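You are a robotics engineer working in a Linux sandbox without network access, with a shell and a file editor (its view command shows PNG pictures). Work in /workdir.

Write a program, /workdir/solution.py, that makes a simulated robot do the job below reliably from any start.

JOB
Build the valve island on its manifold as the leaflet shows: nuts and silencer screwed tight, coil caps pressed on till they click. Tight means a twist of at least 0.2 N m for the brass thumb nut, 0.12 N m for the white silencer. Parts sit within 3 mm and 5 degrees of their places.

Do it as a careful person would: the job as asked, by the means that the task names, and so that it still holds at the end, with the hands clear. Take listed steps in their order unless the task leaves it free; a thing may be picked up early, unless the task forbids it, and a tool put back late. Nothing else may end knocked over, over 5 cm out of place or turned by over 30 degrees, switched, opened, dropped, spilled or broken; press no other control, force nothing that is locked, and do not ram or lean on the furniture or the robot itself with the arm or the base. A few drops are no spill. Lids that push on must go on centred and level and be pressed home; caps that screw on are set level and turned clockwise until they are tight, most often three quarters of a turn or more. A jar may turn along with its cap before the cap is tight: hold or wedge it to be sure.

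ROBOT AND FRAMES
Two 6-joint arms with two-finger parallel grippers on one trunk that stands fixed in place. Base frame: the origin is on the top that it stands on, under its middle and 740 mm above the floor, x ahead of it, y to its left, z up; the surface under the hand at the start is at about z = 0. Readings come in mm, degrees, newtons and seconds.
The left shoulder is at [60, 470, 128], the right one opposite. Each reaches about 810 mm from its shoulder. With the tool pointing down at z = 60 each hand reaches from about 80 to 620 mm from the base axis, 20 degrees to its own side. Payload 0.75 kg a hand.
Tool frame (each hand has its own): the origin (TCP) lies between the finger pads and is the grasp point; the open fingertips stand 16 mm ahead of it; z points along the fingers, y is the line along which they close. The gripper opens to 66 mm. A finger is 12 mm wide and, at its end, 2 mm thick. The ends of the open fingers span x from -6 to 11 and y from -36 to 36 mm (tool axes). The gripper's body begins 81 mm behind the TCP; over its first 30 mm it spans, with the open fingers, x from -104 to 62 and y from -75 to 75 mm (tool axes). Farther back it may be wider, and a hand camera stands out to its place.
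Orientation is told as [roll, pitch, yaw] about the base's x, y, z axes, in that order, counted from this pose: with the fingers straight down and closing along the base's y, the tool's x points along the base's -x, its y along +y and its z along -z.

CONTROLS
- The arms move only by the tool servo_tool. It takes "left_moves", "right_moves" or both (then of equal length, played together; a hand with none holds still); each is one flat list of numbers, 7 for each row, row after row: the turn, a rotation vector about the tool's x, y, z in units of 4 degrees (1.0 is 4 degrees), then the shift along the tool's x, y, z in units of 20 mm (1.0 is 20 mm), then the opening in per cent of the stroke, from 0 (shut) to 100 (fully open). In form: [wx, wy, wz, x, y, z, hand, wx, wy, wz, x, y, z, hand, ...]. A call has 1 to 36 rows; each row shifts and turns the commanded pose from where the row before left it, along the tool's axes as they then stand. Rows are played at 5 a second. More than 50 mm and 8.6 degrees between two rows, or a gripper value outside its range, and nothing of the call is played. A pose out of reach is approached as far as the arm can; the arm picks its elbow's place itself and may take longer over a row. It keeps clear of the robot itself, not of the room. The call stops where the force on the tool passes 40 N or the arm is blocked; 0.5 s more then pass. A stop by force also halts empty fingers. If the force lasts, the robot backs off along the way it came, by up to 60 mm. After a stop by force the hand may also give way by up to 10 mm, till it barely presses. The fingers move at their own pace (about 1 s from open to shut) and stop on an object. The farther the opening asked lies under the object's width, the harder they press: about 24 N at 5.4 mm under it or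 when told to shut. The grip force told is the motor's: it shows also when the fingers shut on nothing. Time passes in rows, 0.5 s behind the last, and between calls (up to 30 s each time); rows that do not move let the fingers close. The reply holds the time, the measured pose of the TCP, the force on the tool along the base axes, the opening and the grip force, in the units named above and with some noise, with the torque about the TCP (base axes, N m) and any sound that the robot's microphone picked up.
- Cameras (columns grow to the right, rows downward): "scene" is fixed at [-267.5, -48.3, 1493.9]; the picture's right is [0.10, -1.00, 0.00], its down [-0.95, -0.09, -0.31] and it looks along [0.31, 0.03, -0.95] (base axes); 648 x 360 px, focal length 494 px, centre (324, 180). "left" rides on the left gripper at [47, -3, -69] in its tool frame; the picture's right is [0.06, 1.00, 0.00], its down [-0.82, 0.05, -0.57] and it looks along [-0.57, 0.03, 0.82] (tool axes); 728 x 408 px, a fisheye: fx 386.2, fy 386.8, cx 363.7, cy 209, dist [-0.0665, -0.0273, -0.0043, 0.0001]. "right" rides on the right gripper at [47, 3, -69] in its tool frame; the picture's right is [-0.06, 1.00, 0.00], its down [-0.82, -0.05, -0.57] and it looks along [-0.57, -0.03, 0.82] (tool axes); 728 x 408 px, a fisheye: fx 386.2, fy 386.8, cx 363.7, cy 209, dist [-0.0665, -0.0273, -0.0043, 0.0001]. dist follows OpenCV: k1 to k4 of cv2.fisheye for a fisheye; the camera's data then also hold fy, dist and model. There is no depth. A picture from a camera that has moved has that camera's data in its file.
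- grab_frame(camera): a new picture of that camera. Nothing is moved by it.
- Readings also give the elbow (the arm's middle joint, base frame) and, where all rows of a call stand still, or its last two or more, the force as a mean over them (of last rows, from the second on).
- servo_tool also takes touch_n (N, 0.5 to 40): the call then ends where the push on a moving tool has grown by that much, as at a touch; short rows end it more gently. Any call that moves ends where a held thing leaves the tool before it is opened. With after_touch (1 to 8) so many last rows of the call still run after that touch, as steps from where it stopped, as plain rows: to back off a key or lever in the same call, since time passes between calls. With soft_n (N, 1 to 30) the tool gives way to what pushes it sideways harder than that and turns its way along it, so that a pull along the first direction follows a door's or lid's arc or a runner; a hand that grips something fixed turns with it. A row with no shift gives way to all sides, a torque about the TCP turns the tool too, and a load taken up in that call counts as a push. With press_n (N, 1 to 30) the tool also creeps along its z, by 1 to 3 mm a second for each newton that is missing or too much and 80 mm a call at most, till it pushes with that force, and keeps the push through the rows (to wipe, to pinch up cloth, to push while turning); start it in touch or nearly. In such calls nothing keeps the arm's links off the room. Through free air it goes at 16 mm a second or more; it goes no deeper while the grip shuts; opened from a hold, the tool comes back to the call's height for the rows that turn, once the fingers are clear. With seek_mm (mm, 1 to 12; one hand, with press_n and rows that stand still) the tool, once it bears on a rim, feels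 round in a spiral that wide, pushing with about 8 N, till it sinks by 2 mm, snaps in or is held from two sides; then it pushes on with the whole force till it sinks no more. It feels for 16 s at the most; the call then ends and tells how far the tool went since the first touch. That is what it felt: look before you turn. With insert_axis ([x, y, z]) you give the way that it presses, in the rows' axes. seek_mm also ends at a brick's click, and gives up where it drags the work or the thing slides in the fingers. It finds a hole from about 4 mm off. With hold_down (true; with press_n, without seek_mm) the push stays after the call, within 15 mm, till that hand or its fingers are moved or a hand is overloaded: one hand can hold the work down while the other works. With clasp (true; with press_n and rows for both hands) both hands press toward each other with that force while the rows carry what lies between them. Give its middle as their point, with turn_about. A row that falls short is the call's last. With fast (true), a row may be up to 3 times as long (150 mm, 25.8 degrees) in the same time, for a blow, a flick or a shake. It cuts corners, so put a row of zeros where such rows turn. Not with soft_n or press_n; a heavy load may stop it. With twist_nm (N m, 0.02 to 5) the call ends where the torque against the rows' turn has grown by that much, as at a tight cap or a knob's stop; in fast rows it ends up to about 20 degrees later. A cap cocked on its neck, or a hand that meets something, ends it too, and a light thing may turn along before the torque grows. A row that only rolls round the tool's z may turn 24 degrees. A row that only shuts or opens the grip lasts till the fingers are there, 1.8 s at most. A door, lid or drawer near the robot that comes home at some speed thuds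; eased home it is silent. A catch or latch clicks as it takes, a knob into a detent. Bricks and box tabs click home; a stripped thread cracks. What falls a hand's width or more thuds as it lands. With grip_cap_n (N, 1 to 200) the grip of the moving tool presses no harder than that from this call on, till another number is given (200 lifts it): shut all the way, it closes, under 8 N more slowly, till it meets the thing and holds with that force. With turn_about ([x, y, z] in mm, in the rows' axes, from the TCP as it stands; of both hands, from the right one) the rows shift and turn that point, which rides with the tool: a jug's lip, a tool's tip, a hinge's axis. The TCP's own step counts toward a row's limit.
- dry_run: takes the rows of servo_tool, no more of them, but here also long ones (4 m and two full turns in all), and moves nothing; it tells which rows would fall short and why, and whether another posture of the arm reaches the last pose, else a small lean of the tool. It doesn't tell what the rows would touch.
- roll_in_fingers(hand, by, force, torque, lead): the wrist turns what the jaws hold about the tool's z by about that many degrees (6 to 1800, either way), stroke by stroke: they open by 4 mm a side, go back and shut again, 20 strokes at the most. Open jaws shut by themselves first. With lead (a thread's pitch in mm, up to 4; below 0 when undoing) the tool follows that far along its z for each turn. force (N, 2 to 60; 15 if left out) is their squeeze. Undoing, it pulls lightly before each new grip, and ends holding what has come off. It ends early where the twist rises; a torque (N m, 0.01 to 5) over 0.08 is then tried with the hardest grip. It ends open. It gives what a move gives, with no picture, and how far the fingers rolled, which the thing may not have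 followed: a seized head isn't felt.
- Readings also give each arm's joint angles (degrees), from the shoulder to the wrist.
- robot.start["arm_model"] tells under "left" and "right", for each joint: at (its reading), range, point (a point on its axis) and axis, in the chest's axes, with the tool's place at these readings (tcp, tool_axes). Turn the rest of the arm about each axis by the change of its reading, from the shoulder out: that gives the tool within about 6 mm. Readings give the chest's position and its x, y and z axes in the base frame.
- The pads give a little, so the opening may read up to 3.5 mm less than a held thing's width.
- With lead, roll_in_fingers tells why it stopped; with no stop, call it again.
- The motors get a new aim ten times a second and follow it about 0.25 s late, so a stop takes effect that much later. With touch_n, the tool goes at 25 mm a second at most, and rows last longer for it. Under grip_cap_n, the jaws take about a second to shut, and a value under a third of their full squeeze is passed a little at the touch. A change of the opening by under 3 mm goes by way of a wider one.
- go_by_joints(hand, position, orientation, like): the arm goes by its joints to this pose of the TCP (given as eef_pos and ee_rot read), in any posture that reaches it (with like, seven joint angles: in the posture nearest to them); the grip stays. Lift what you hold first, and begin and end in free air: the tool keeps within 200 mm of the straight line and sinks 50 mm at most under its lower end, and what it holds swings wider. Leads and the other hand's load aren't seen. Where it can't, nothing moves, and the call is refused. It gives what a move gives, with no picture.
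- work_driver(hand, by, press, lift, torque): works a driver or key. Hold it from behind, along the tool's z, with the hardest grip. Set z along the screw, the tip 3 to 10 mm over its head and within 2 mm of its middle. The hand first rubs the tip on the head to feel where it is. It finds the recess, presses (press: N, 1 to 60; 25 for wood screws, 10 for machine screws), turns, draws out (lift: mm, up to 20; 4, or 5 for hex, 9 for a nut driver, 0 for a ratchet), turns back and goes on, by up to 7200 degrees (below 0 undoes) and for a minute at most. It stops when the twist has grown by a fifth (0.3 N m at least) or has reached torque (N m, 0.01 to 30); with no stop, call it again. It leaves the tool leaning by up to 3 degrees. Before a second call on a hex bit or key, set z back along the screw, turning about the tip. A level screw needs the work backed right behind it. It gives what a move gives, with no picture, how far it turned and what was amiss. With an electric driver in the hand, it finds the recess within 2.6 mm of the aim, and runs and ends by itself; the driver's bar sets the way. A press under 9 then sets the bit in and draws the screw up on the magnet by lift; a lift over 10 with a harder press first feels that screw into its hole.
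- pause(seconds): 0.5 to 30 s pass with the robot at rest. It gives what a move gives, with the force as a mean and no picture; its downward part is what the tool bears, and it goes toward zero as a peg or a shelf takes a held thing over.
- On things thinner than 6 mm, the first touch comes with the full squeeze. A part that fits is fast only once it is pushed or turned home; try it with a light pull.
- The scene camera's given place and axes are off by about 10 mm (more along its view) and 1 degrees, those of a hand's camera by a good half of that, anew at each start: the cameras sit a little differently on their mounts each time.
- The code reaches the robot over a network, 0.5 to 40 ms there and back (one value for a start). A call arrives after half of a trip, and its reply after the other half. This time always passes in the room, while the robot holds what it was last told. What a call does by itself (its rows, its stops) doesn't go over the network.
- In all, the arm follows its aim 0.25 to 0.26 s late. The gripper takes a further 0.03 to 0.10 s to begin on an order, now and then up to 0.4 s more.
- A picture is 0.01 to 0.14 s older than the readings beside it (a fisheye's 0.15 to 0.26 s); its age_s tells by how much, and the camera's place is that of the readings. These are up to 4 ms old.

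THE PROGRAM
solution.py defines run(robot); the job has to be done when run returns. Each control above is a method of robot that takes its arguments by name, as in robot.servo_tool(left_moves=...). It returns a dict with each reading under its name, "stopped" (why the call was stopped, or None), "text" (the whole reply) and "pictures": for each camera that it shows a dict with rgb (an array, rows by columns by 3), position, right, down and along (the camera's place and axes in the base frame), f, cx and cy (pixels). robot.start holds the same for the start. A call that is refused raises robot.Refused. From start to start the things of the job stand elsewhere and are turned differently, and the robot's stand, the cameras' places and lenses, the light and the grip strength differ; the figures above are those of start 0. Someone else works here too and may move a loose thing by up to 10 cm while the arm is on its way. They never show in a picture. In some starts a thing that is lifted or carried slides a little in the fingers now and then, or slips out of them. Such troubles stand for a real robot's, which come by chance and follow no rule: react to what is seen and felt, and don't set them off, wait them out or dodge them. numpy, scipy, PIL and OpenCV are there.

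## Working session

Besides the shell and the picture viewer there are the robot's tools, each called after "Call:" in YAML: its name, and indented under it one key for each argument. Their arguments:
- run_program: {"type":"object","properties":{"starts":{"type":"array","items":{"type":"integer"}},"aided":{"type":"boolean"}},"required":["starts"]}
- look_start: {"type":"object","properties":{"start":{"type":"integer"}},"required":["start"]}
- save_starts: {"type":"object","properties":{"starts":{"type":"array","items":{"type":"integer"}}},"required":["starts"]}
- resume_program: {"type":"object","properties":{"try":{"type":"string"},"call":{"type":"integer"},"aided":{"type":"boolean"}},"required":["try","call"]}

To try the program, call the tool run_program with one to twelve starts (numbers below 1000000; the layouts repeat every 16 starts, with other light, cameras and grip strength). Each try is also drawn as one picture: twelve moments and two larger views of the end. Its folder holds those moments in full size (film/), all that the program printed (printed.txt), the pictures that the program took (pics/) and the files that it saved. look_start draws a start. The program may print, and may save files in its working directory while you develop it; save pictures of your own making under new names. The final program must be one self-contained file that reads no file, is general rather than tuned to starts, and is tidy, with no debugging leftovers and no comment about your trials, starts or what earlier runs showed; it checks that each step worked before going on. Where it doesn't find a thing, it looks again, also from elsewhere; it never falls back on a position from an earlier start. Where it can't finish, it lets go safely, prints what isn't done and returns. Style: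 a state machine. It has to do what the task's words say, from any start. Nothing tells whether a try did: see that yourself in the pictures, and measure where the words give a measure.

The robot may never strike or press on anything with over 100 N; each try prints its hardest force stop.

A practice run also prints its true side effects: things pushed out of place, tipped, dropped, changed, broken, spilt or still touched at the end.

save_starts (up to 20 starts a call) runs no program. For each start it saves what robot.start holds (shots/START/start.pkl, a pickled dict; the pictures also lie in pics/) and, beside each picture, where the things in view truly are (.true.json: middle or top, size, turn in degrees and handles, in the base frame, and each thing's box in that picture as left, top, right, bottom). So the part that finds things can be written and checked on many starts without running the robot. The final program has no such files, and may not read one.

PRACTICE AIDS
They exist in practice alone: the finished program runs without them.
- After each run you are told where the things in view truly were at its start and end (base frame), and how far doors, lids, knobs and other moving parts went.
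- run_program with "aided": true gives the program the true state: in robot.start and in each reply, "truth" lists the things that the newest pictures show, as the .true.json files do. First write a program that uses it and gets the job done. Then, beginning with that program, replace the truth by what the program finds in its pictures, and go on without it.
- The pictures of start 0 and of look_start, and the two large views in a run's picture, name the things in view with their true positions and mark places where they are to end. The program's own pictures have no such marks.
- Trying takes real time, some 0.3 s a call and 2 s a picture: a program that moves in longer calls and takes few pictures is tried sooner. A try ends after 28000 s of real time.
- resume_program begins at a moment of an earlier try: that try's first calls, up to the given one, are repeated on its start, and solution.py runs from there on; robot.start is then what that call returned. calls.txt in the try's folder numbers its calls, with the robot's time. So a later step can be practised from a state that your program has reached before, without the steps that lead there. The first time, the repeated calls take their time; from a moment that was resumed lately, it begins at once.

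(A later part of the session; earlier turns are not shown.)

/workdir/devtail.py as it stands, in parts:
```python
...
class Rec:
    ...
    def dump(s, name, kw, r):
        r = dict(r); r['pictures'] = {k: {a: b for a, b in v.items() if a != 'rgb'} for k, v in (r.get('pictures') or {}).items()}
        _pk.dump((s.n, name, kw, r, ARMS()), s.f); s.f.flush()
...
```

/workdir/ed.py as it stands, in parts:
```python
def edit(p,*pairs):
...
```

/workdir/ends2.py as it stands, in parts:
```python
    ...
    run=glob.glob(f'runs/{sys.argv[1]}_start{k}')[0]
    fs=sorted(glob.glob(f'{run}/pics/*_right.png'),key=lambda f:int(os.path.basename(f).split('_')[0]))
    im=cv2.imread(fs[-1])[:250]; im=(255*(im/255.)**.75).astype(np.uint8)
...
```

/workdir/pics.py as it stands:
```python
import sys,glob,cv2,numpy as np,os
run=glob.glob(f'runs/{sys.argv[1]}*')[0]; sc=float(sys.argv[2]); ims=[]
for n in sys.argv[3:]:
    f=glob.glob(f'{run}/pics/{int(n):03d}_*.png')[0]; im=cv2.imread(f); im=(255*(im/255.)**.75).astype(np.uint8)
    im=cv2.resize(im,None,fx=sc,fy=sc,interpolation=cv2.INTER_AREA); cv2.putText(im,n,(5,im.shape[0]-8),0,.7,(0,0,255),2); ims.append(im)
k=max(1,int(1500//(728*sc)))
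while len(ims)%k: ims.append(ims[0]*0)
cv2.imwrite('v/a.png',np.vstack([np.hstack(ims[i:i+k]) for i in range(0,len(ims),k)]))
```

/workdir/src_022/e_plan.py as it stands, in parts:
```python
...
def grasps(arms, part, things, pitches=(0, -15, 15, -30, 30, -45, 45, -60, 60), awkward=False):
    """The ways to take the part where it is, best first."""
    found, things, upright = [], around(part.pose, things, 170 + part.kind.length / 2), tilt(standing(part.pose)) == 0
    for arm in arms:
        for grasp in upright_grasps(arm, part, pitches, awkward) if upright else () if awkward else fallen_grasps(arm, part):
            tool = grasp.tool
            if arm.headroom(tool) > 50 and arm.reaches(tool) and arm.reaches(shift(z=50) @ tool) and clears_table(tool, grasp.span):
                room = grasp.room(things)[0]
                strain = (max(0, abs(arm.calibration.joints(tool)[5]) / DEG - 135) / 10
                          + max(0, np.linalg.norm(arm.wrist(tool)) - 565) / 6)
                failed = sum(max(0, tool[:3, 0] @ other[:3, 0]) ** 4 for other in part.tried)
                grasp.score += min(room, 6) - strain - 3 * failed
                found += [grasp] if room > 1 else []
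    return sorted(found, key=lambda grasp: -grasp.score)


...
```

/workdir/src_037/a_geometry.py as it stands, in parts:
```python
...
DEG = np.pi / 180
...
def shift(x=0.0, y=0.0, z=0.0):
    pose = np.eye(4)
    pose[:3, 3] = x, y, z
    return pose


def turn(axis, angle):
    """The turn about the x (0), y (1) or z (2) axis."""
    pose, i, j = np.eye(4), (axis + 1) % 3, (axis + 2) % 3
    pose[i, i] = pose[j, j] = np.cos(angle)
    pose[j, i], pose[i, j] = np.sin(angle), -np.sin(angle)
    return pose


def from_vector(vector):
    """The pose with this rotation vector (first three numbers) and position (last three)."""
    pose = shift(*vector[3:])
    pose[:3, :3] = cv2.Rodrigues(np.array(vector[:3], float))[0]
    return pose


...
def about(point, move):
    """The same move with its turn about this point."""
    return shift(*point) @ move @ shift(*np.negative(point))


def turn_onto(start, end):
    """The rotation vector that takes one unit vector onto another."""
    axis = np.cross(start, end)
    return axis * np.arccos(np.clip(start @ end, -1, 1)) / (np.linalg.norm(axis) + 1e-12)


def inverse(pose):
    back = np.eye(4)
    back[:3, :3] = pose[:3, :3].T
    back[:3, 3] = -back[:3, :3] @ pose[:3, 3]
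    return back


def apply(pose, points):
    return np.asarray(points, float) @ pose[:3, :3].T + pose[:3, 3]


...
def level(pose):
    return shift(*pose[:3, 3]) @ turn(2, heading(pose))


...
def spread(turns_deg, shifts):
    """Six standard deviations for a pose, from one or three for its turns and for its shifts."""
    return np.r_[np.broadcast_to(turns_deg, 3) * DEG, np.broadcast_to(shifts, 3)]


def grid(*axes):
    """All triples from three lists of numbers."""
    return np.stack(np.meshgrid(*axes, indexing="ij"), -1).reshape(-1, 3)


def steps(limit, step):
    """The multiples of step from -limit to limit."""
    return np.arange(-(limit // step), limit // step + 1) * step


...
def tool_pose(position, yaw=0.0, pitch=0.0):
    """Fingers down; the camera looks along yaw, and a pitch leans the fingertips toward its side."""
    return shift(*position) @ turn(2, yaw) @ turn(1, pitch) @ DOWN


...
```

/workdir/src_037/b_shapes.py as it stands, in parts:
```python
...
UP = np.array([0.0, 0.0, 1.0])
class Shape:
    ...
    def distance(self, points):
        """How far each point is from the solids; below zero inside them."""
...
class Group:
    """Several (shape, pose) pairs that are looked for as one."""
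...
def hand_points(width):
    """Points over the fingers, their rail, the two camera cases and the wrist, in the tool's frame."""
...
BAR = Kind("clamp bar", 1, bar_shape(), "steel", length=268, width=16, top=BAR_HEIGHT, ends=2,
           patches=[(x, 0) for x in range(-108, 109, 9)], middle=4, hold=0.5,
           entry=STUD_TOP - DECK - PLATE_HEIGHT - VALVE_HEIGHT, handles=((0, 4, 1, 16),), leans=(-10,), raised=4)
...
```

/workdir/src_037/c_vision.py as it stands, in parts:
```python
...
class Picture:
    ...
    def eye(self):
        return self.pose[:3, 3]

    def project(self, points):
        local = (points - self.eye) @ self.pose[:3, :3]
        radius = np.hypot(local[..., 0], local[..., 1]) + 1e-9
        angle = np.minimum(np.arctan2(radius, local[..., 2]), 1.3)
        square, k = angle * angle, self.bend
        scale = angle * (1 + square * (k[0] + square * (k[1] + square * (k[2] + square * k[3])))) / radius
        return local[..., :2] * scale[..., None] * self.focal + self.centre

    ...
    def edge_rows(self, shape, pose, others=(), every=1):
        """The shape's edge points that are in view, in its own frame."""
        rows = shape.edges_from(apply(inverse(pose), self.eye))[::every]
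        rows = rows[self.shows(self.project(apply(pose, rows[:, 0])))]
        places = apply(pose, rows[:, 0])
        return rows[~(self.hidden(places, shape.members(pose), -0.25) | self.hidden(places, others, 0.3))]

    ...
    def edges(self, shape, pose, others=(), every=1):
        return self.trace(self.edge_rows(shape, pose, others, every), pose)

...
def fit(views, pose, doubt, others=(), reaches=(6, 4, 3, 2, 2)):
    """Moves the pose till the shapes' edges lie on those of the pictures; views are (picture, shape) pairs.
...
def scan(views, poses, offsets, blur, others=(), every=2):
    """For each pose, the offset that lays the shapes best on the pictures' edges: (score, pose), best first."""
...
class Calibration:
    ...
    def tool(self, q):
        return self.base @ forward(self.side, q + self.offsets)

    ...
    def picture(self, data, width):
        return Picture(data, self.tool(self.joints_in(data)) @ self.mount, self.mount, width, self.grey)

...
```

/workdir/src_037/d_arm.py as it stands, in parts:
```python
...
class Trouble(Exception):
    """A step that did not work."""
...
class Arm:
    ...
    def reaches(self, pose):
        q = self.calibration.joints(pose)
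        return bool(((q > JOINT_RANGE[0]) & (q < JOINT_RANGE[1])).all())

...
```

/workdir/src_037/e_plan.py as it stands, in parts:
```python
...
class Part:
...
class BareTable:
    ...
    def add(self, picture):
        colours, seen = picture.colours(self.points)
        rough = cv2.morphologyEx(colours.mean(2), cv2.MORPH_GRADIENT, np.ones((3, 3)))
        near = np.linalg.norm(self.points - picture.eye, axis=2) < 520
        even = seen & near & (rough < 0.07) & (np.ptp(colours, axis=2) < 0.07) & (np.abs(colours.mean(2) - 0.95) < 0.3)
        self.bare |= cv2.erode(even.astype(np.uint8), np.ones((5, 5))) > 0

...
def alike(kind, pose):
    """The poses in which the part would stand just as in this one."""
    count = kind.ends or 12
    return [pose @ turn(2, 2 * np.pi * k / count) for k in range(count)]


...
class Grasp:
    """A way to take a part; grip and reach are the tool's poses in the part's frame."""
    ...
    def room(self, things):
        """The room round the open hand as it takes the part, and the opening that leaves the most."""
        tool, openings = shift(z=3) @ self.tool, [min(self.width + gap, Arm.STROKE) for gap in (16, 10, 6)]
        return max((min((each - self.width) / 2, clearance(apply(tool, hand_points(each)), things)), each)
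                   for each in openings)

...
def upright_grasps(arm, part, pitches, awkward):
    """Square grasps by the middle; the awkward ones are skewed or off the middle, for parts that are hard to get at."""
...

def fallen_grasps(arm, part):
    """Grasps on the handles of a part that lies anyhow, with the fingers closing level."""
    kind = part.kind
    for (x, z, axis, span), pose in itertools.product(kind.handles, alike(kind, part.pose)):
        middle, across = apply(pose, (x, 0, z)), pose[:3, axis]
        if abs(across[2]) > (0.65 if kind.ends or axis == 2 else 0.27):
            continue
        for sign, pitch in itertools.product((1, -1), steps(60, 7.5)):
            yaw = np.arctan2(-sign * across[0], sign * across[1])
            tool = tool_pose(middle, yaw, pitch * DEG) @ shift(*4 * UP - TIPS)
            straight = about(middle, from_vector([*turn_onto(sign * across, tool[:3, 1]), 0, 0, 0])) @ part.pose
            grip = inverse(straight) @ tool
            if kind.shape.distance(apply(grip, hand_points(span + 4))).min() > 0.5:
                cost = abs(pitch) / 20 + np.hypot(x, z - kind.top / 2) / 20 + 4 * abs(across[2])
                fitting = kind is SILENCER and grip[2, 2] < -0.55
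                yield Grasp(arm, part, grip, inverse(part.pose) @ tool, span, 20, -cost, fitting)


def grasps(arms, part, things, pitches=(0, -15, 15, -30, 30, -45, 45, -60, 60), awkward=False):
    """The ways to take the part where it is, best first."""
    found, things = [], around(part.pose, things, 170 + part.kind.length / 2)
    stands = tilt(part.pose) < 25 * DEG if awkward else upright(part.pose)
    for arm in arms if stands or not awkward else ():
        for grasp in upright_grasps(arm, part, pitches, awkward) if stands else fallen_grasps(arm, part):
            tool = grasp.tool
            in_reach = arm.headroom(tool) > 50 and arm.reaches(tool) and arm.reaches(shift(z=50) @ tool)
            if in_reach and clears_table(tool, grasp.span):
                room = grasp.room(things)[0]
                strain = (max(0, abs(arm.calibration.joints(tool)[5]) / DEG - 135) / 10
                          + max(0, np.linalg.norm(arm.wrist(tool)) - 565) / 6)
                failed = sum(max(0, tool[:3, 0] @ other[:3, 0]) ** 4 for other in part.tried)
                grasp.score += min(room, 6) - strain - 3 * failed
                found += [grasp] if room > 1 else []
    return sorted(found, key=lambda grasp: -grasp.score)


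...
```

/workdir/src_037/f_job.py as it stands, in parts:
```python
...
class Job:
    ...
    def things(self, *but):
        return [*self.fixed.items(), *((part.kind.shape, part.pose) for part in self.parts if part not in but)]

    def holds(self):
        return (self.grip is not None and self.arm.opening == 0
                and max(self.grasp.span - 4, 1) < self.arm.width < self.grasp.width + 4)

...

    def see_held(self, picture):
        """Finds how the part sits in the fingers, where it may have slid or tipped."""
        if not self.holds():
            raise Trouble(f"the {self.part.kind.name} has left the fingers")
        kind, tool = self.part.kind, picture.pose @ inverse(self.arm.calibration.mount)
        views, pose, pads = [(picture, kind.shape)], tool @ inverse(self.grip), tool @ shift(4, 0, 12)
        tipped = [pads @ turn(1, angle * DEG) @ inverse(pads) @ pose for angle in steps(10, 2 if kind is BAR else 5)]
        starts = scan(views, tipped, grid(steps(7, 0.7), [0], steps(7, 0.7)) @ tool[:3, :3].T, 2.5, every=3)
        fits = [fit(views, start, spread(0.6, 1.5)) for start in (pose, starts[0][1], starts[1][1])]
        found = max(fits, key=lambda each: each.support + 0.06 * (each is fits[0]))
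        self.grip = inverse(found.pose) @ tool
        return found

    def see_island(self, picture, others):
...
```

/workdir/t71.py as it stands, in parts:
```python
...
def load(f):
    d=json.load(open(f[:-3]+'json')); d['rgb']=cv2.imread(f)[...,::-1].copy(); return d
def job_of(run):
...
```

```bash
cd /workdir; sed -n 150,422p src/c_vision.py
```

```text
def scan(views, poses, offsets, blur, others=(), every=2):
    """For each pose, the offset that lays the shapes best on the pictures' edges: (score, pose), best first."""
    results = []
    for pose in poses:
        total, count = np.zeros(len(offsets)), 1
        for picture, shape in views:
            across, down = picture.slopes(blur)
            places, _, normals, tones = picture.edges(shape, pose, others, every)
            pixels = picture.project(places + offsets[:, None])
            rise = toned(read_at(across, pixels) * normals[:, :1] + read_at(down, pixels) * normals[:, 1:], tones, 0.5)
            total, count = total + (rise / (np.abs(rise) + 2)).sum(1), count + len(places)
        results.append((total.max() / count, shift(*offsets[total.argmax()]) @ pose))
    return sorted(results, key=lambda result: -result[0])


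def adjoint(pose):
    """Carries a small turn and shift from the pose's axes into those that it is given in."""
    matrix = np.kron(np.eye(2), pose[:3, :3])
    matrix[3:, :3] = np.cross(pose[:3, 3], pose[:3, :3].T).T
    return matrix


def find_manifold(picture):
    """Searches the middle of the table, in a picture whose pose is only roughly known."""
    views, cells = [(picture, MANIFOLD)], np.arange(-105, 106, 70)
    poses = [shift(320 + x, y) @ turn(2, yaw * DEG) for x, y, yaw in grid(cells, cells, steps(20, 4))]
    starts = scan(views, poses, grid(steps(35, 5), steps(35, 5), [0]), blur=2.5, every=6)
    return max((fit(views, pose, spread(5, 30), reaches=(14, 12, 10, 8, 6, 4, 3, 2, 2)) for _, pose in starts[:14]),
               key=lambda found: found.support)


def find_leaflet(pictures):
    """The pose of the board, which leans back behind the manifold."""
    poses = [shift(x=150) @ turn(2, yaw * DEG) @ LEAFLET_LEAN for yaw in steps(12, 1.5)]
    views = [(picture, LEAFLET) for picture in pictures]
    return scan(views, poses, grid(steps(60, 3), steps(120, 6), [0]), 3, every=4)[0][1]


def find_bar_rest(pictures):
    """The pose of the rest, which lies before the manifold."""
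    poses = [shift(x=-125) @ turn(2, (90 + yaw) * DEG) for yaw in steps(6, 2)]
    views = [(picture, BAR_REST) for picture in pictures]
    return scan(views, poses, grid(steps(30, 2), steps(40, 2), [0]), 2, every=4)[0][1]


def has_colour(colours, name):
    most = colours.max(-1, keepdims=True)
    values, (low, high) = np.concatenate([colours / (most + 1e-9), most], -1), np.transpose(COLOURS[name])
    return ((values >= low - 1e-4) & (values <= high + 1e-4)).all(-1)


def outline_scores(picture, kind, points, scale):
    """How well the outline and colour of the kind's top show round each point of a square grid, and at what yaw."""
    colours, seen = picture.colours(points)
    coloured = has_colour(colours, kind.colour) & seen
    layers = np.dstack([np.log(colours + 0.05), coloured]).astype(np.float32)
    layers[~seen, :3] = np.nan
    long, wide, middle = kind.length / scale, kind.width / scale, (len(points) - 1) / 2
    best, best_yaw = np.zeros((2, *seen.shape), np.float32)
    span = 1 if not kind.ends else 90 if kind.length < 1.2 * kind.width else 180
    for yaw in np.arange(0, span, min(12, 900 / kind.length)) if coloured.sum() > 0.3 * long * wide else ():
        rotate = cv2.getRotationMatrix2D((middle, middle), -yaw, 1)
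        turned = cv2.warpAffine(layers, rotate, seen.shape)
        score = cv2.blur(turned[..., 3], (round(0.7 * wide), round(0.8 * long)))
        for way, half, size in ((0, long / 2, (round(0.7 * wide), 1)), (1, wide / 2, (1, round(0.8 * long)))):
            change = cv2.transform(cv2.absdiff(np.roll(turned, 1, way), np.roll(turned, -1, way)), np.c_[1.0, 1, 1, 0])
            cv2.patchNaNs(change, 0)
            side = cv2.blur(change / (change + 0.3), size)
            ends = np.roll(side, round(half), way) * np.roll(side, -round(half), way)
            score *= np.sqrt(np.maximum(ends, 0))
        score = cv2.warpAffine(score, rotate, seen.shape, flags=cv2.WARP_INVERSE_MAP + cv2.INTER_LINEAR)
        best_yaw[score > best] = yaw * DEG
        best = np.maximum(best, score)
    return best, best_yaw, seen


def spot(pictures, kind, height, others, near=None):
    """Poses at this height where the pictures agree that such a part may stand; near a pose, if one is given."""
    scale, radius = 3.0 if kind.length > 50 else 2.0, 370 if near is None else 200
    size = np.r_[np.ptp(TABLE, axis=0) / scale + 1].astype(int)
    total, views, best, best_yaw = np.zeros((4, *size), np.float32)
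    axis = steps(radius, scale)
    for picture in pictures:
        middle = np.round(((picture.pose if near is None else near)[:2, 3] - TABLE[0]) / scale).astype(int)
        x, y = TABLE[0] + scale * middle
        points = grid(x + axis, y + axis, [kind.top + height]).reshape(len(axis), len(axis), 3)
        score, yaw, seen = outline_scores(picture, kind, points, scale)
        coarse = points[::5, ::5]
        free = ~picture.hidden(coarse.reshape(-1, 3), others, -4).reshape(coarse.shape[:2])
        seen &= cv2.resize(free.astype(np.uint8), seen.shape, interpolation=cv2.INTER_NEAREST) > 0
        weight = cv2.erode(seen.astype(np.float32), np.ones((round(20 / scale),) * 2))
        weight *= (np.hypot(*np.meshgrid(axis, axis)) < radius) / np.linalg.norm(points - picture.eye, axis=2) ** 3
        onto_table = np.c_[np.eye(2), middle[::-1] - len(axis) // 2]
        score, yaw, weight = (cv2.warpAffine(layer, onto_table, size[::-1], flags=cv2.INTER_NEAREST)
                              for layer in (score, yaw, weight))
        total += weight * cv2.GaussianBlur(cv2.dilate(score, np.ones((3, 3))), (3, 3), 0)
        views += weight
        best_yaw = np.where(weight * score ** 3 > best, yaw, best_yaw)
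        best = np.maximum(best, weight * score ** 3)
    score = total / (views + 0.2 / 400 ** 3)
    peaks = np.argwhere((score > 0.12) & (score == cv2.dilate(score, np.ones((9, 9)))))
    return [(score[i, j], shift(*TABLE[0] + (scale * i, scale * j), height) @ turn(2, best_yaw[i, j]))
            for i, j in peaks]


def spot_bar(pictures, others):
    """Poses where a dark ridge of the bar's size crosses the table."""
    axis = steps(660, 3)
    points = grid(axis, axis, [BAR_HEIGHT]).reshape(len(axis), len(axis), 3)
    on_table = ((points[..., :2] > TABLE[0]) & (points[..., :2] < TABLE[1])).all(2)
    shade, nearest = np.full(on_table.shape, np.nan, np.float32), np.full(on_table.shape, 550.0)
    for picture in pictures:
        colours, seen = picture.colours(points)
        distance = np.linalg.norm(points - picture.eye, axis=2)
        seen &= on_table & (distance < nearest)
        seen[seen] = ~picture.hidden(points[seen], others, 3)
        shade[seen], nearest[seen] = np.log(colours[seen].mean(1) + 0.05), distance[seen]
    found, middle = [], (len(axis) - 1) / 2
    for yaw in np.arange(0, 180, 1.5):
        turned = cv2.warpAffine(shade, cv2.getRotationMatrix2D((middle, middle), -yaw, 1), shade.shape)
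        beside, inside = ([np.roll(turned, way * cells, 1) for way in (-1, 1)] for cells in (5, 1))
        ridge = np.minimum(*beside) - np.maximum(*inside)
        score = cv2.blur(np.nan_to_num(ridge / (np.abs(ridge) + 0.1)), (3, round(BAR.length / 3)))
        i, j = np.unravel_index(score.argmax(), score.shape)
        found.append((score[i, j], turn(2, yaw * DEG) @ shift(axis[i], axis[j], BAR.raised)))
    return found


def spot_fallen(pictures, kind, others, last):
    """Poses at any height where a dropped part may lie; those near the ground and its last pose, if any, score best."""
    if kind is BAR:
        start = shift(x=-80) @ turn(2, np.pi / 2) if last is None else shift(z=-last[2, 3]) @ level(last)
        poses = [start @ turn(2, yaw * DEG) @ turn(1, pitch * DEG) for yaw in steps(16, 2) for pitch in steps(15, 3)]
        offsets = grid([0], steps(80, 2.5), np.arange(0, 70, 3.5)) @ start[:3, :3].T
        return scan([(picture, kind.shape) for picture in pictures], poses, offsets, 2.5, every=5)
    seeds, half = [], min(kind.top, kind.width) / 2
    outline = replace(kind, length=2 * (kind.top - kind.middle), ends=2) if kind is SILENCER else kind
    for height in (-40, -30, -20, -10, 0, 10, 21, DECK, 45, 59, 72):
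        for score, pose in spot(pictures, outline, height, others, last) if 3 < kind.top + height < 95 else ():
            middle = apply(pose, [(kind.top - half) * UP])
            room = min(middle[0, 2], clearance(middle, others, 100))
            if room > max(half - 5, 0):
                cost = max(0, room - half - 8) / 100 + (0 if last is None else apart(pose, last) / 600)
                seeds.append((score - cost, pose))
    return seeds


def weigh_colour(found, pictures, kind, others):
    """Lowers a fit's support where too little of the part's top, or of a fallen one's body, has its colour."""
    stands, share = bool(tilt(found.pose) < 20 * DEG), 0.0
    points = apply(found.pose, [(x, y, kind.top + 0.5 if stands else kind.middle) for x, y in kind.patches])
    for picture in pictures:
        colours, seen = picture.colours(points)
        seen &= ~picture.hidden(points, [(kind.shape, found.pose)] * stands + others, 0)
        share = max(share, has_colour(colours[seen], kind.colour).sum() / max(seen.sum(), 0.4 * len(points)))
    return replace(found, support=found.support * min(1.0, share / (0.7 if stands else 0.5)))


def examine(pictures, kind, pose, others, slack=6.0):
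    """Fits a loose part that stands within slack of this pose. Its support counts its colour too."""
    views = [(picture, kind.shape) for picture in pictures]
    if kind is BAR:
        poses = [pose @ turn(2, yaw * DEG) @ turn(1, pitch * DEG) for yaw in steps(3, 1) for pitch in steps(2.5, 2.5)]
        offsets = grid(steps(3 * slack, 3), steps(slack + 4, 1.25), steps(4, 4))
        starts = [start @ shift(z=4) @ turn(0, roll * DEG) @ shift(z=-4) for roll in (0, -28, 28)
                  for _, start in scan(views, poses, offsets @ level(pose)[:3, :3].T, 1.2, others, every=3)[:2]]
    else:
        swing = min((slack + 4) / kind.length, 0.4) if kind.ends else 0
        poses = [pose @ turn(2, yaw) for yaw in steps(swing, 0.08)]
        starts = [scan(views, poses, grid(steps(slack, 1.2), steps(slack, 1.2), [0]), 1.5, others, every=3)[0][1], pose]
    doubt = spread((3, 2, 3) if kind is BAR or not upright(pose) else (0.4, 0.4, 5), (5, 5, 6 if kind.raised else 2))
    found = max((fit(views, start, doubt, others, reaches=(5, 3, 2, 2)) for start in starts),
                key=lambda each: each.support - 0.12 * tilt(each.pose))
    if kind is BAR:
        slid = scan(views, [found.pose], np.outer(steps(60, 1), found.pose[:3, 0]), 1.2, others, every=1)[0][1]
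        found = max(found, fit(views, slid, doubt, others, reaches=(5, 3, 2, 2)), key=lambda each: each.support)
    return weigh_colour(found, pictures, kind, others)


def identify(pictures, kind, pose, others):
    """Examines the part each way round that the outline of its top allows, and takes the likeliest."""
    count = 1 if kind.ends != 1 or not upright(pose) else 4 if kind is COIL else 2
    fits = [examine(pictures, kind, pose @ turn(2, 2 * np.pi * k / count), others) for k in range(count)]
    return max(fits, key=lambda each: each.evidence)


def likeliest(fits, kind, things):
    """The fit with the most evidence, which counts for less where the part would float or be sunk into its ground."""
    def worth(found):
        points = apply(found.pose, kind.points)
        gap = abs(min(points[:, 2].min(), clearance(points, things)))
        return found.evidence * (1 - 0.07 * np.clip(gap - 1, 0, 5))

    return max(fits, key=worth)


def examine_fallen(pictures, kind, pose, others, slanted):
    """Fits a part that lies on any side near this pose, or slanted too: first its body, then which way round."""
    views, middle = [(picture, kind.body) for picture in pictures], kind.middle * UP
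    rolls, reach = range(0, 180 if kind is PLATE else 90 if kind.ends else 1, 30), max(9, kind.length / 5)
    turns = grid(range(0, 360, 18), (0, 25, 50, 75), rolls) if slanted else grid(range(0, 180, 15), (0, 90), [0])
    poses = [pose @ about(middle, turn(2, yaw) @ turn(1, pitch) @ turn(0, roll)) for yaw, pitch, roll in turns * DEG]
    fits = []
    for _, start in scan(views, poses, grid(*[steps(reach, reach / 3)] * 3), 3, others, every=3)[:6 if slanted else 2]:
        for size in (12, 12, 6, 6):
            tipped = [turn(axis, way * size * DEG) for axis in range(3) for way in (-1, 1)]
            poses = [start] + [start @ about(middle, each) for each in tipped]
            start = scan(views, poses, grid(*[steps(size / 3, size / 6)] * 3), size / 4, others)[0][1]
        fits.append(fit(views, start, spread(8, 5), others))
    found = max(fits, key=lambda each: each.evidence)
    if found.support > 0.4:
        poses = [pose for pose in (found.pose @ twin for twin in kind.twins) if kind.falls or pose[2, 2] >= 0]
        fits = [fit([(picture, kind.shape) for picture in pictures], pose, spread(5, 4), others) for pose in poses]
        found = likeliest(fits, kind, others)
    return weigh_colour(found, pictures, kind, others)


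class Calibration:
    """Where an arm's tool and camera truly are in the world, given its joint readings."""

    DOUBT = np.r_[np.array([30, 0.5, 0.5, 4, 4, 4]) * DEG, 1000, 1000, 15]
    WOBBLE = spread(0.12, 0.35)

    def __init__(self, side, told_mount):
        self.side, self.told_mount, self.seen_mount = side, told_mount, told_mount
        self.sightings, self.grey = [], 150.0
        self.adopt(np.zeros(15))

    def adopt(self, values):
        """The values: the base's yaw, five joint offsets, the base's place, the camera's move on its mount."""
        self.values, self.offsets = values, np.r_[0, values[1:6]]
        self.base = shift(*values[6:9]) @ turn(2, values[0])
        self.mount = from_vector(values[9:]) @ self.seen_mount

    def tool(self, q):
        return self.base @ forward(self.side, q + self.offsets)

    def joints(self, tool):
        return joints_for(self.side, inverse(self.base) @ tool) - self.offsets

    def joints_in(self, data):
        return joints_for(self.side, camera_reading(data) @ inverse(self.told_mount))

    def picture(self, data, width):
        return Picture(data, self.tool(self.joints_in(data)) @ self.mount, self.mount, width, self.grey)

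    def see_fingers(self, shots):
        """Finds the camera's place on the tool from (picture data, opening) pairs."""
        views = [(Picture(data, self.told_mount, None, width), finger_shape(width)) for data, width in shots]
        start = scan(views, [np.eye(4)], grid(steps(12, 1), steps(12, 1), steps(24, 2)), blur=2.5, every=4)[0][1]
        found = fit(views, start, spread(0.6, 8), reaches=(10, 8, 6, 4, 3, 2, 2))
        self.seen_mount = inverse(found.pose) @ self.told_mount
        self.adopt(self.values)
        return found.support > 0.6

    def see_manifold(self, data, picture, found):
        """Adds a view in which the manifold was found, and fits the values to all such views."""
        camera = inverse(found.pose) @ picture.pose
        carry = adjoint(inverse(camera))
        covariance = carry @ np.linalg.inv(found.information + np.diag(1 / spread(5, 30) ** 2)) @ carry.T
        weights = np.linalg.inv(np.linalg.cholesky(covariance + np.diag(self.WOBBLE ** 2)))
        if not self.sightings:
            base = inverse(shift(*found.pose[:2, 3]) @ turn(2, heading(found.pose)))
            self.adopt(np.r_[heading(base), np.zeros(5), base[:3, 3], np.zeros(6)])
        self.sightings.append((self.joints_in(data), camera, weights))

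        def misfit(values):
            self.adopt(values)
            gaps = [w @ to_vector(inverse(self.tool(q) @ self.mount) @ seen) for q, seen, w in self.sightings]
            return np.concatenate([*gaps, values[:9] / self.DOUBT, values[9:] / spread(0.3, 0.25)])

        scale = np.r_[[DEG] * 6, [4] * 3, spread(1, 4)]
        self.adopt(least_squares(misfit, self.values, loss="soft_l1", x_scale=scale, ftol=1e-4).x)
```

```bash
cd /workdir; export OMP_NUM_THREADS=1 OPENBLAS_NUM_THREADS=1; cat > t73.py <<'E'
from t71 import *
import sys
run=f'runs/037_start{sys.argv[1]}'; job=job_of(run); st=job.steps
base=[(m.MANIFOLD,np.eye(4))]+[(k.shape,T) for k,T in st[:11]]
k,T=st[11]; rows=[]
fs=sorted(glob.glob(f'{run}/pics/*_right.png'),key=lambda f:int(os.path.basename(f).split('_')[0]))[-26:]
for f in fs:
    p=job.arms[1].calibration.picture(load(f),35)
    if np.linalg.norm(p.eye-T[:3,3])>260: continue
    r=m.fit([(p,m.Group(base))],np.eye(4),m.spread(.3,2),[(k.shape,T)],reaches=(6,5,4,3,2,2))
    if r.support<.45: continue
    p.pose=m.inverse(r.pose)@p.pose; v=[(p,k.shape)]
    if len(p.edge_rows(k.shape,T,base))<10: continue
    s=m.scan(v,[T],m.grid([0],[0],m.steps(8,.5)),1.5,base)[0][1]; g=m.fit(v,s,m.spread(1,.7),base)
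    print(os.path.basename(f),round(r.support,2),(g.pose-T)[:3,3],round(g.support,2),g.points)
    im=p.rgb if hasattr(p,'rgb') else None
    im=cv2.resize(cv2.imread(f),None,fx=4,fy=4,interpolation=cv2.INTER_CUBIC); pts=p.project(p.edges(k.shape,T,base,1)[0])*4+1.5
    for u in pts.astype(int): cv2.circle(im,tuple(map(int,u)),1,(0,0,255),-1)
    u=(p.project(m.apply(T,(0,0,28)))*4).astype(int); R=190; y=np.clip(u[1]-R,0,408*4-2*R); x=np.clip(u[0]-R,0,728*4-2*R); c=im[y:y+2*R,x:x+2*R].copy(); cv2.putText(c,os.path.basename(f)[:3],(5,25),0,.8,(0,0,255),2); rows.append((g.support*g.points,c))
rows=[c for _,c in sorted(rows,key=lambda r:-r[0])[:4]]
cv2.imwrite('v/a.png',np.hstack(rows))
E
python3 t73.py 193
```

```text
730_right.png 0.62 [-0.24 -0.15 -8.1 ] 0.15 232
839_right.png 0.68 [-0.07 -0.03  2.48] 0.09 114
843_right.png 0.8 [ 0.12  0.28 -3.75] 0.1 234
852_right.png 0.69 [-0.26 -0.39 -8.31] 0.42 228
891_right.png 0.8 [-0.11 -0.18  1.47] 0.8 227
916_right.png 0.71 [-0.06 -0.03 -2.47] 1.0 2
929_right.png 0.58 [-0.52 -0.06  1.63] 0.93 234
940_right.png 0.59 [-0.64 -0.32  1.63] 0.9 123
953_right.png 0.46 [-0.56 -0.38  1.06] 0.91 200
```

```bash
cd /workdir; export OMP_NUM_THREADS=1 OPENBLAS_NUM_THREADS=1; cat > t74.py <<'E'
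from t71 import *
import itertools
run='runs/037_start192'; job=job_of(run); job.parts=[m.Part(k,s,mounted=True) for k,s in job.steps[:10]]; job.steps=job.steps[10:]
pickle.dump([a.calibration.values for a in job.arms],open('v/cal192.pkl','wb'))
pose=pickle.load(open('v/nut192.pkl','rb')); print(pose); part=m.Part(m.NUT,pose,dropped=True); th=job.things(); kind=m.NUT; arm=job.arms[1]; DEG=m.DEG; UP=m.UP
out=[]
for (x,z,axis,span),P in itertools.product(kind.handles,m.alike(kind,part.pose)):
    middle,across=m.apply(P,(x,0,z)),P[:3,axis]
    if abs(across[2])>.65: continue
    for sign,pitch,depth in itertools.product((1,-1),m.steps(60,7.5),(4,0,-4,-7)):
        y=sign*across; yaw=np.arctan2(-y[0],y[1]); T=m.tool_pose(middle,yaw,pitch*DEG)
        T=m.about(middle,m.from_vector([*m.turn_onto(T[:3,1],y),0,0,0]))@T@m.shift(*depth*UP-m.TIPS)
        grip=m.inverse(part.pose)@T
        if kind.shape.distance(m.apply(grip,m.hand_points(span+4))).min()>.5:
            g=m.Grasp(arm,part,grip,grip,span,20,0)
            if arm.reaches(g.tool): out.append((g.room(th),span,round(np.arcsin(y[2])/DEG),pitch,depth,g.tool[:3,2]))
seen=set()
for o in sorted(out,key=lambda o:-o[0][0]):
    key=(o[1],o[2],o[4])
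    if key not in seen and o[0][0]>-1.5: seen.add(key); print(o)
E
python3 t74.py; python3 pics.py 037_start192 1 599 602 605 608 >/dev/null
```

```text
[[   0.06   -0.03    1.    -10.12]
 [   0.98   -0.21   -0.06 -111.9 ]
 [   0.21    0.98    0.01   45.18]
 [   0.      0.      0.      1.  ]]
((np.float64(7.3167216243215165), 41), 25, 12, np.float64(7.5), -7, array([-0.12,  0.21, -0.97]))
((np.float64(7.301630741055182), 41), 25, -12, np.float64(-15.0), -7, array([-0.25,  0.22, -0.94]))
((np.float64(6.20274807311041), 41), 25, 12, np.float64(7.5), -4, array([-0.12,  0.21, -0.97]))
((np.float64(6.199070276443714), 41), 25, -12, np.float64(-7.5), -4, array([-0.12,  0.21, -0.97]))
((5.0, 35), 25, -12, np.float64(-30.0), 0, array([-0.49,  0.21, -0.85]))
((5.0, 35), 25, -12, np.float64(-15.0), 4, array([-0.25,  0.22, -0.94]))
((5.0, 35), 25, 12, np.float64(7.5), 4, array([-0.12,  0.21, -0.97]))
((5.0, 35), 25, 12, np.float64(7.5), 0, array([-0.12,  0.21, -0.97]))
((np.float64(-0.3892361056079432), 31), 25, 18, np.float64(7.5), -7, array([ 0.11, -0.31, -0.94]))
((np.float64(-0.7448090921472641), 35), 25, -18, np.float64(-15.0), -7, array([ 0.24, -0.32, -0.92]))
((np.float64(-0.8059310117603564), 31), 25, -18, np.float64(15.0), -4, array([-0.28, -0.28, -0.92]))
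((np.float64(-1.022668884848827), 31), 25, -18, np.float64(0.0), 0, array([-0.02, -0.31, -0.95]))
((np.float64(-1.122316038854116), 31), 25, 18, np.float64(-52.5), -4, array([-0.8 , -0.13, -0.58]))
```

View /workdir/v/a.png

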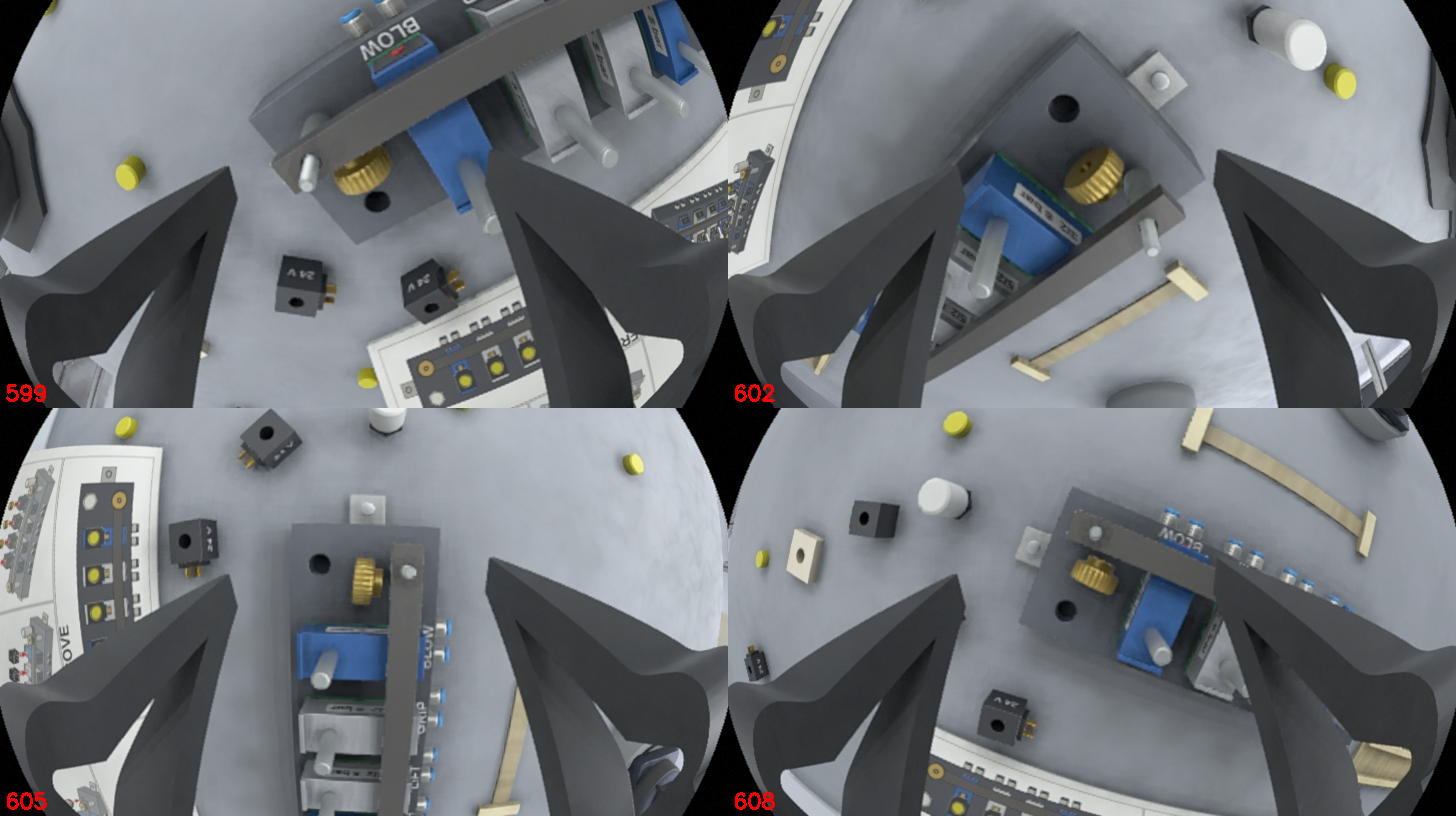

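```bash
cd /workdir; export OMP_NUM_THREADS=1 OPENBLAS_NUM_THREADS=1; cat > e74.py <<'E'
from ed import edit
edit('e_plan.py',
('''def fallen_grasps(arm, part):
    """Grasps on the handles of a part that lies anyhow, with the fingers closing level."""''',
'''def fallen_grasps(arm, part, awkward):
    """Grasps on the handles of a part that lies anyhow; the fingers close level, or if awkward square to the handle."""'''),
('''(0.65 if kind.ends or axis == 2 else 0.27)''','''(0.65 if kind.ends or axis == 2 or awkward else 0.27)'''),
('''yield Grasp(arm, part, grip, inverse(part.pose) @ tool, span, 20, -cost, fitting)''',
 '''yield Grasp(arm, part, grip, grip if awkward else inverse(part.pose) @ tool, span, 20, -cost, fitting)'''),
('''    for arm in arms if stands or not awkward else ():
        for grasp in upright_grasps(arm, part, pitches, awkward) if stands else fallen_grasps(arm, part):''',
'''    for arm in arms:
        for grasp in upright_grasps(arm, part, pitches, awkward) if stands else fallen_grasps(arm, part, awkward):'''))
edit('f_job.py',
('''    def see_held(self, picture):
        """Finds how the part sits in the fingers, where it may have slid or tipped."""
        if not self.holds():
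            raise Trouble(f"the {self.part.kind.name} has left the fingers")
        kind, tool = self.part.kind, picture.pose @ inverse(self.arm.calibration.mount)
        views, pose, pads = [(picture, kind.shape)], tool @ inverse(self.grip), tool @ shift(4, 0, 12)
        tipped = [pads @ turn(1, angle * DEG) @ inverse(pads) @ pose for angle in steps(10, 2 if kind is BAR else 5)]
        starts = scan(views, tipped, grid(steps(7, 0.7), [0], steps(7, 0.7)) @ tool[:3, :3].T, 2.5, every=3)
        fits = [fit(views, start, spread(0.6, 1.5)) for start in (pose, starts[0][1], starts[1][1])]
        found = max(fits, key=lambda each: each.support + 0.06 * (each is fits[0]))
        self.grip = inverse(found.pose) @ tool
        return found
''','''    def fit_held(self, picture, angles):
        """Fits the part as it was last held, and slid and tipped between the pads by the likeliest of these degrees."""
        tool = picture.pose @ inverse(self.arm.calibration.mount)
        views, pose, pads = [(picture, self.part.kind.shape)], tool @ inverse(self.grip), tool @ shift(4, 0, 12)
        tipped = [pads @ turn(1, angle * DEG) @ inverse(pads) @ pose for angle in angles]
        starts = scan(views, tipped, grid(steps(7, 0.7), [0], steps(7, 0.7)) @ tool[:3, :3].T, 2.5, every=3)
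        fits = [fit(views, start, spread(0.6, 1.5)) for start in (pose, starts[0][1], starts[1][1])]
        return max(fits, key=lambda each: each.support + 0.06 * (each is fits[0]))

    def see_held(self, picture):
        """Finds how the part sits in the fingers, where it may have slid or tipped a little."""
        if not self.holds():
            raise Trouble(f"the {self.part.kind.name} has left the fingers")
        found = self.fit_held(picture, steps(10, 2 if self.part.kind is BAR else 5))
        self.grip = inverse(found.pose) @ picture.pose @ inverse(self.arm.calibration.mount)
        return found
'''))
E
python3 e74.py; for r in runs/0[12]* runs/03[2-6]*; do [ -f $r/trace.txt ] && echo -n "$(basename $r):$(grep -c '^== mount\|state mount\| mount$' $r/trace.txt)/$(ls $r/st 2>/dev/null| wc -l) "; done; echo; grep -n -m12 "mount" runs/029_start144/trace.txt | cut -c1-200; cat fake.py | head -40
```

```text
010_start1:0/1 011_start1:0/3 012_start1:2/10 013_start1:3/18 014_start1:2/20 014_start2:1/20 014_start5:5/29 014_start6:3/22 015_start1:0/0 016_start2:0/0 017_start1:11/111 017_start2:6/69 017_start5:11/82 017_start6:16/117 020_start16:16/40 020_start18:21/53 020_start19:20/114 020_start21:20/59 020_start22:15/69 020_start23:20/56 021_start20:1/7 021_start25:0/29 021_start38:4/82 021_start4:0/40 021_start9:0/24 022_start24:2/10 022_start26:0/19 022_start36:20/47 022_start41:20/52 022_start43:20/34 022_start54:15/28 023_start12:20/49 023_start14:20/43 023_start24:1/1 023_start26:3/1 023_start39:4/1 023_start70:9/1 024_start13:20/41 024_start15:20/41 024_start24:21/127 024_start26:19/59 024_start39:24/121 024_start86:15/27 025_start102:20/49 025_start27:1/5 025_start28:8/58 025_start29:11/75 025_start30:4/48 025_start42:20/46 026_start17:22/66 026_start34:21/46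 026_start35:4/1 026_start40:21/49 026_start48:22/31 026_start55:21/43 027_start112:21/39 027_start113:20/39 027_start115:21/49 027_start117:20/53 027_start120:20/43 027_start131:20/49 028_start132:20/38 028_start134:14/58 028_start137:12/55 028_start138:21/44 028_start140:11/1 028_start142:21/46 029_start144:3/58 029_start146:3/46 029_start151:2/34 029_start155:5/89 029_start156:1/22 029_start157:3/34 032_start161:4/33 032_start162:5/57 032_start163:4/29 032_start165:4/33 032_start168:4/60 032_start170:7/72 033_start170:1/7 034_start170:0/5 035_start170:0/29 036_start170:3/25 
181:== mount @119 real 276 cpu 22 clamp bar[-22.   0.] part [-130.2    44.77    7.46   68.39]
855:== mount @306 real 766 cpu 71 brass nut[-22. 120.] part [-102.4   166.16    0.42 -135.84]
965:  #398 servo l t_moves=25 wist_nm=0.1 [-29.3 118.9  89.6] e[-7.6 -2.6 -0.4] w21.9 g24.0 F[0.2, 1.7, 0.2] T0.00 t810.6 ['stopped in row 7 (left hand): the torque grew by the amount asked; the comma
1225:== mount @588 real 1660 cpu 81 brass nut[-22. 120.] part [ -64.76  190.63   -1.16 -106.26]
1300:  #647 servo l t_moves=25 wist_nm=0.1 [-22.5 120.4  87.3] e[-0.8 -1.1 -2.7] w24.4 g24.2 F[0.2, 0.5, 1.5] T-0.20 t1424.5 ['stopped in row 5 (left hand): the torque grew by the amount asked; the co
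"""kinematic stand-in robot with ideal vision, for logic tests"""
import sys,os,pickle,copy,numpy as np
from scipy.spatial.transform import Rotation
np.set_printoptions(precision=2,suppress=True,linewidth=200)
def load(opt={}):
    import build
    G={'__name__':'sol'}; src=build.source()+f"\n\nOPT = {opt!r}\n"+open('/workdir/devtail.py').read()
    open('/tmp/sol.py','w').write(src); import types; m=types.ModuleType('sol'); sys.modules['sol']=m; exec(compile(src,'/tmp/sol.py','exec'),m.__dict__); return m
class Fake:
    class Refused(Exception): pass
    def __init__(s,m,start):
        s.m=m; s.start=start; s.cmd={h:m.tool_reading(start,h) for h in m.SHOULDERS}; s.w={h:66. for h in s.cmd}; s.t=0; s.held=lambda:0
    def reply(s):
        r=dict(s.start,stopped=None,text='',t=round(s.t,1),pictures={})
        for h,T in s.cmd.items():
            a=s.m.ARM.get(h); q=s.m.joints_for(h,T)
            if a: q=q+a.sag-a.ways*a.FRICTION
            T=s.m.forward(h,q); r[h+'_eef_pos']=T[:3,3].tolist(); r[h+'_ee_rot']=Rotation.from_matrix((T@s.m.DOWN)[:3,:3]).as_euler('xyz',degrees=True).tolist(); r[h+'_width']=round(max(s.w[h],s.held()),1)
        return r
    def servo_tool(s,left_moves=None,right_moves=None,**k):
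        for h,R in (('left',left_moves),('right',right_moves)):
            if R:
                R=np.reshape(R,(-1,7)); assert len(R)<=36
                for r in R:
                    assert np.linalg.norm(r[:3])*4<=(8.6 if r[[0,1,3,4,5]].any() else 24) and np.linalg.norm(r[3:6])*20<=50,r
                    s.cmd[h]=s.cmd[h]@s.m.from_vector(r[:6]*s.m.spread(4,20)); s.w[h]=r[6]*.66; s.t+=.2
        s.t+=.5; return s.reply()
    def go_by_joints(s,hand,position,orientation,like=None):
        s.cmd[hand]=s.m.tool_reading({hand+'_eef_pos':position,hand+'_ee_rot':orientation},hand); return s.reply()
    def dry_run(s,**k): return dict(text='')
    def grab_frame(s,camera): return dict(text='',pictures={camera:s.start['pictures'][camera]})
```

```bash
cd /workdir; sed -n 855,880p runs/029_start144/trace.txt | cut -c1-220; ls runs/029_start144/st | head -70 | tr '\n' ' '; grep -n "pkl" devtail.py
```

```text
== mount @306 real 766 cpu 71 brass nut[-22. 120.] part [-102.4   166.16    0.42 -135.84]
  #307 servo l t_moves=23 [-22.1 122.9 114.1] e[-1.1  2.9 -4. ] w25.3 g24.4 F[-1.7, 4.7, 0.3] T-0.00 t553.9  [5.3]
  #308 grab_ l    [1.6]
    fit brass nut s0.27 n106 at [-24.26 123.22  92.62   0.09] tilt 0.9 d [ 0.01 -0.06  0.   -1.    0.24 -0.19]
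    fit brass nut s0.43 n118 at [-25.39 123.16  86.08   0.22] tilt 10.5 d [-0.03 -0.07  0.   -0.15  0.1  -0.01]
    fit brass nut s0.61 n123 at [-23.25 122.96  86.7   -0.04] tilt 9.5 d [ 0.01  0.05 -0.   -0.49 -0.09  0.21]
    fit group s0.70 n379 at [ 0.05  0.43 -0.08  0.01] tilt 0.1 d [-0.    0.05  0.01  0.05  0.43 -0.08]
    fit group s0.72 n380 at [-0.1   0.45 -0.05 -0.01] tilt 0.3 d [ 0.02  0.34 -0.01 -0.1   0.45 -0.05]
  #309 servo l t_moves=9 [-16.4 119.8 109.9] e[-0.2 -0.7 -1.2] w25.3 g24.6 F[-1.2, 1.1, 0.4] T0.00 t556.4  [3.0]
    landed [-16.27 120.52 111.1 ] [ 0.03 -0.08  0.12 -0.1  -0.67  1.24] sag [-0.08  1.08  0.77  0.02 -0.15 -0.04]
  #310 servo l t_moves=3 [-15.4 119.8 106. ] e[ 0.8 -0.8  1.9] w25.3 g24.3 F[1.1, -1.2, 2.6] T0.01 t557.5  [1.7]
  #311 servo l t_moves=4 [-15.7 120.5  98.6] e[ 0.6 -0.   2.5] w25.3 g24.2 F[0.3, -0.8, 2.9] T0.03 t558.8  [1.7]
  #312 servo l t_moves=3 [-16.2 120.4  95.9] e[ 0.  -0.2  4.3] w25.3 g24.1 F[-1.1, 1.3, 6.6] T0.01 t560.0  [1.7]
  #313 servo l t_moves=1 [-16.2 120.4  95.8] e[ 0.  -0.  -0.1] w25.3 g24.1 F[-1.4, 2.9, -0.4] T0.03 t560.7  [1.3]
  #314 servo l t_moves=3 [-16.1 120.3  96. ] e[ 0.1 -0.1  0.1] w34.1 g0.1 F[-0.7, 1.4, -1.2] T-0.00 t562.0  [1.5]
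== screw @314 real 784 cpu 71 brass nut[-22. 120.] part [-21.83 120.28  69.22  -0.21]
  #315 servo l t_moves=3 [-16.  120.2  96.2] e[ 0.2 -0.2  0.3] w37.1 g0.0 F[-1.1, 0.7, -0.7] T-0.03 t563.2  [1.0]
  #316 servo l t_moves=6 [-20.5 119.7  97.8] e[ 1.1 -1.8  3.8] w37.1 g0.0 F[3.8, -7.8, 0.1] T-0.02 t564.9  [1.4]
  #317 servo l t_moves=6 [-21.  119.8  97.6] e[ 0.6 -1.7  3.6] w37.1 g0.1 F[3.2, -5.2, 0.5] T-0.04 t566.7  [2.2]
  #318 servo l t_moves=8 [-21.  120.7  91.7] e[ 0.7 -0.8  1.7] w37.1 g0.1 F[0.7, -0.7, 3.0] T-0.01 t568.8  [1.6]
    landed [-21.68 121.46  90.  ] [ 0.25  0.2   0.19  0.58 -0.87 -1.66] sag [-0.07  1.01  0.68  0.06 -0.17  0.07]
  #319 servo l t_moves=3 p_cap_n=200.0 [-21.6 120.5  90.2] e[ 0.1 -1.   0.2] w24.4 g23.7 F[-1.3, 1.7, 2.0] T-0.01 t570.4  [2.4]
  #320 servo l t_moves=25 wist_nm=0.1 [-21.6 120.7  89.7] e[ 0.1 -0.8 -0.3] w24.4 g24.0 F[-1.8, 2.4, 1.2] T-0.00 t576.3  [10.0]
  #321 servo l t_moves=3 [-21.2 121.   89.4] e[ 0.5 -0.4 -0.6] w37.1 g0.1 F[-0.4, 2.0, 0.6] T-0.02 t577.6  [1.3]
  #322 servo l t_moves=15 [-21.  121.3  89. ] e[ 0.7 -0.1 -1. ] w37.1 g0.0 F[-0.2, 0.3, -0.1] T-0.01 t581.2  [3.3]
  #323 servo l t_moves=3 p_cap_n=200.0 [-21.  121.3  89.1] e[ 0.7 -0.1 -0.9] w24.4 g23.7 F[-0.8, 2.5, -0.6] T-0.03 t582.5  [1.5]
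0000.pkl 0062.pkl 0100.pkl 0101.pkl 0112.pkl 0119.pkl 0132.pkl 0133.pkl 0134.pkl 0137.pkl 0145.pkl 0152.pkl 0166.pkl 0167.pkl 0172.pkl 0180.pkl 0186.pkl 0201.pkl 0202.pkl 0207.pkl 0215.pkl 0221.pkl 0233.pkl 0234.pkl 0237.pkl 0244.pkl 0251.pkl 0264.pkl 0265.pkl 0268.pkl 0276.pkl 0282.pkl 0294.pkl 0295.pkl 0298.pkl 0306.pkl 0314.pkl 0399.pkl 0420.pkl 0515.pkl 0517.pkl 0518.pkl 0522.pkl 0529.pkl 0535.pkl 0547.pkl 0548.pkl 0551.pkl 0558.pkl 0564.pkl 0576.pkl 0577.pkl 0580.pkl 0588.pkl 0596.pkl 0648.pkl 0667.pkl 0671.pkl 92:            with open(f'st/{r.n:04d}.pkl', 'wb') as h: _P(h).dump((job, name))
```

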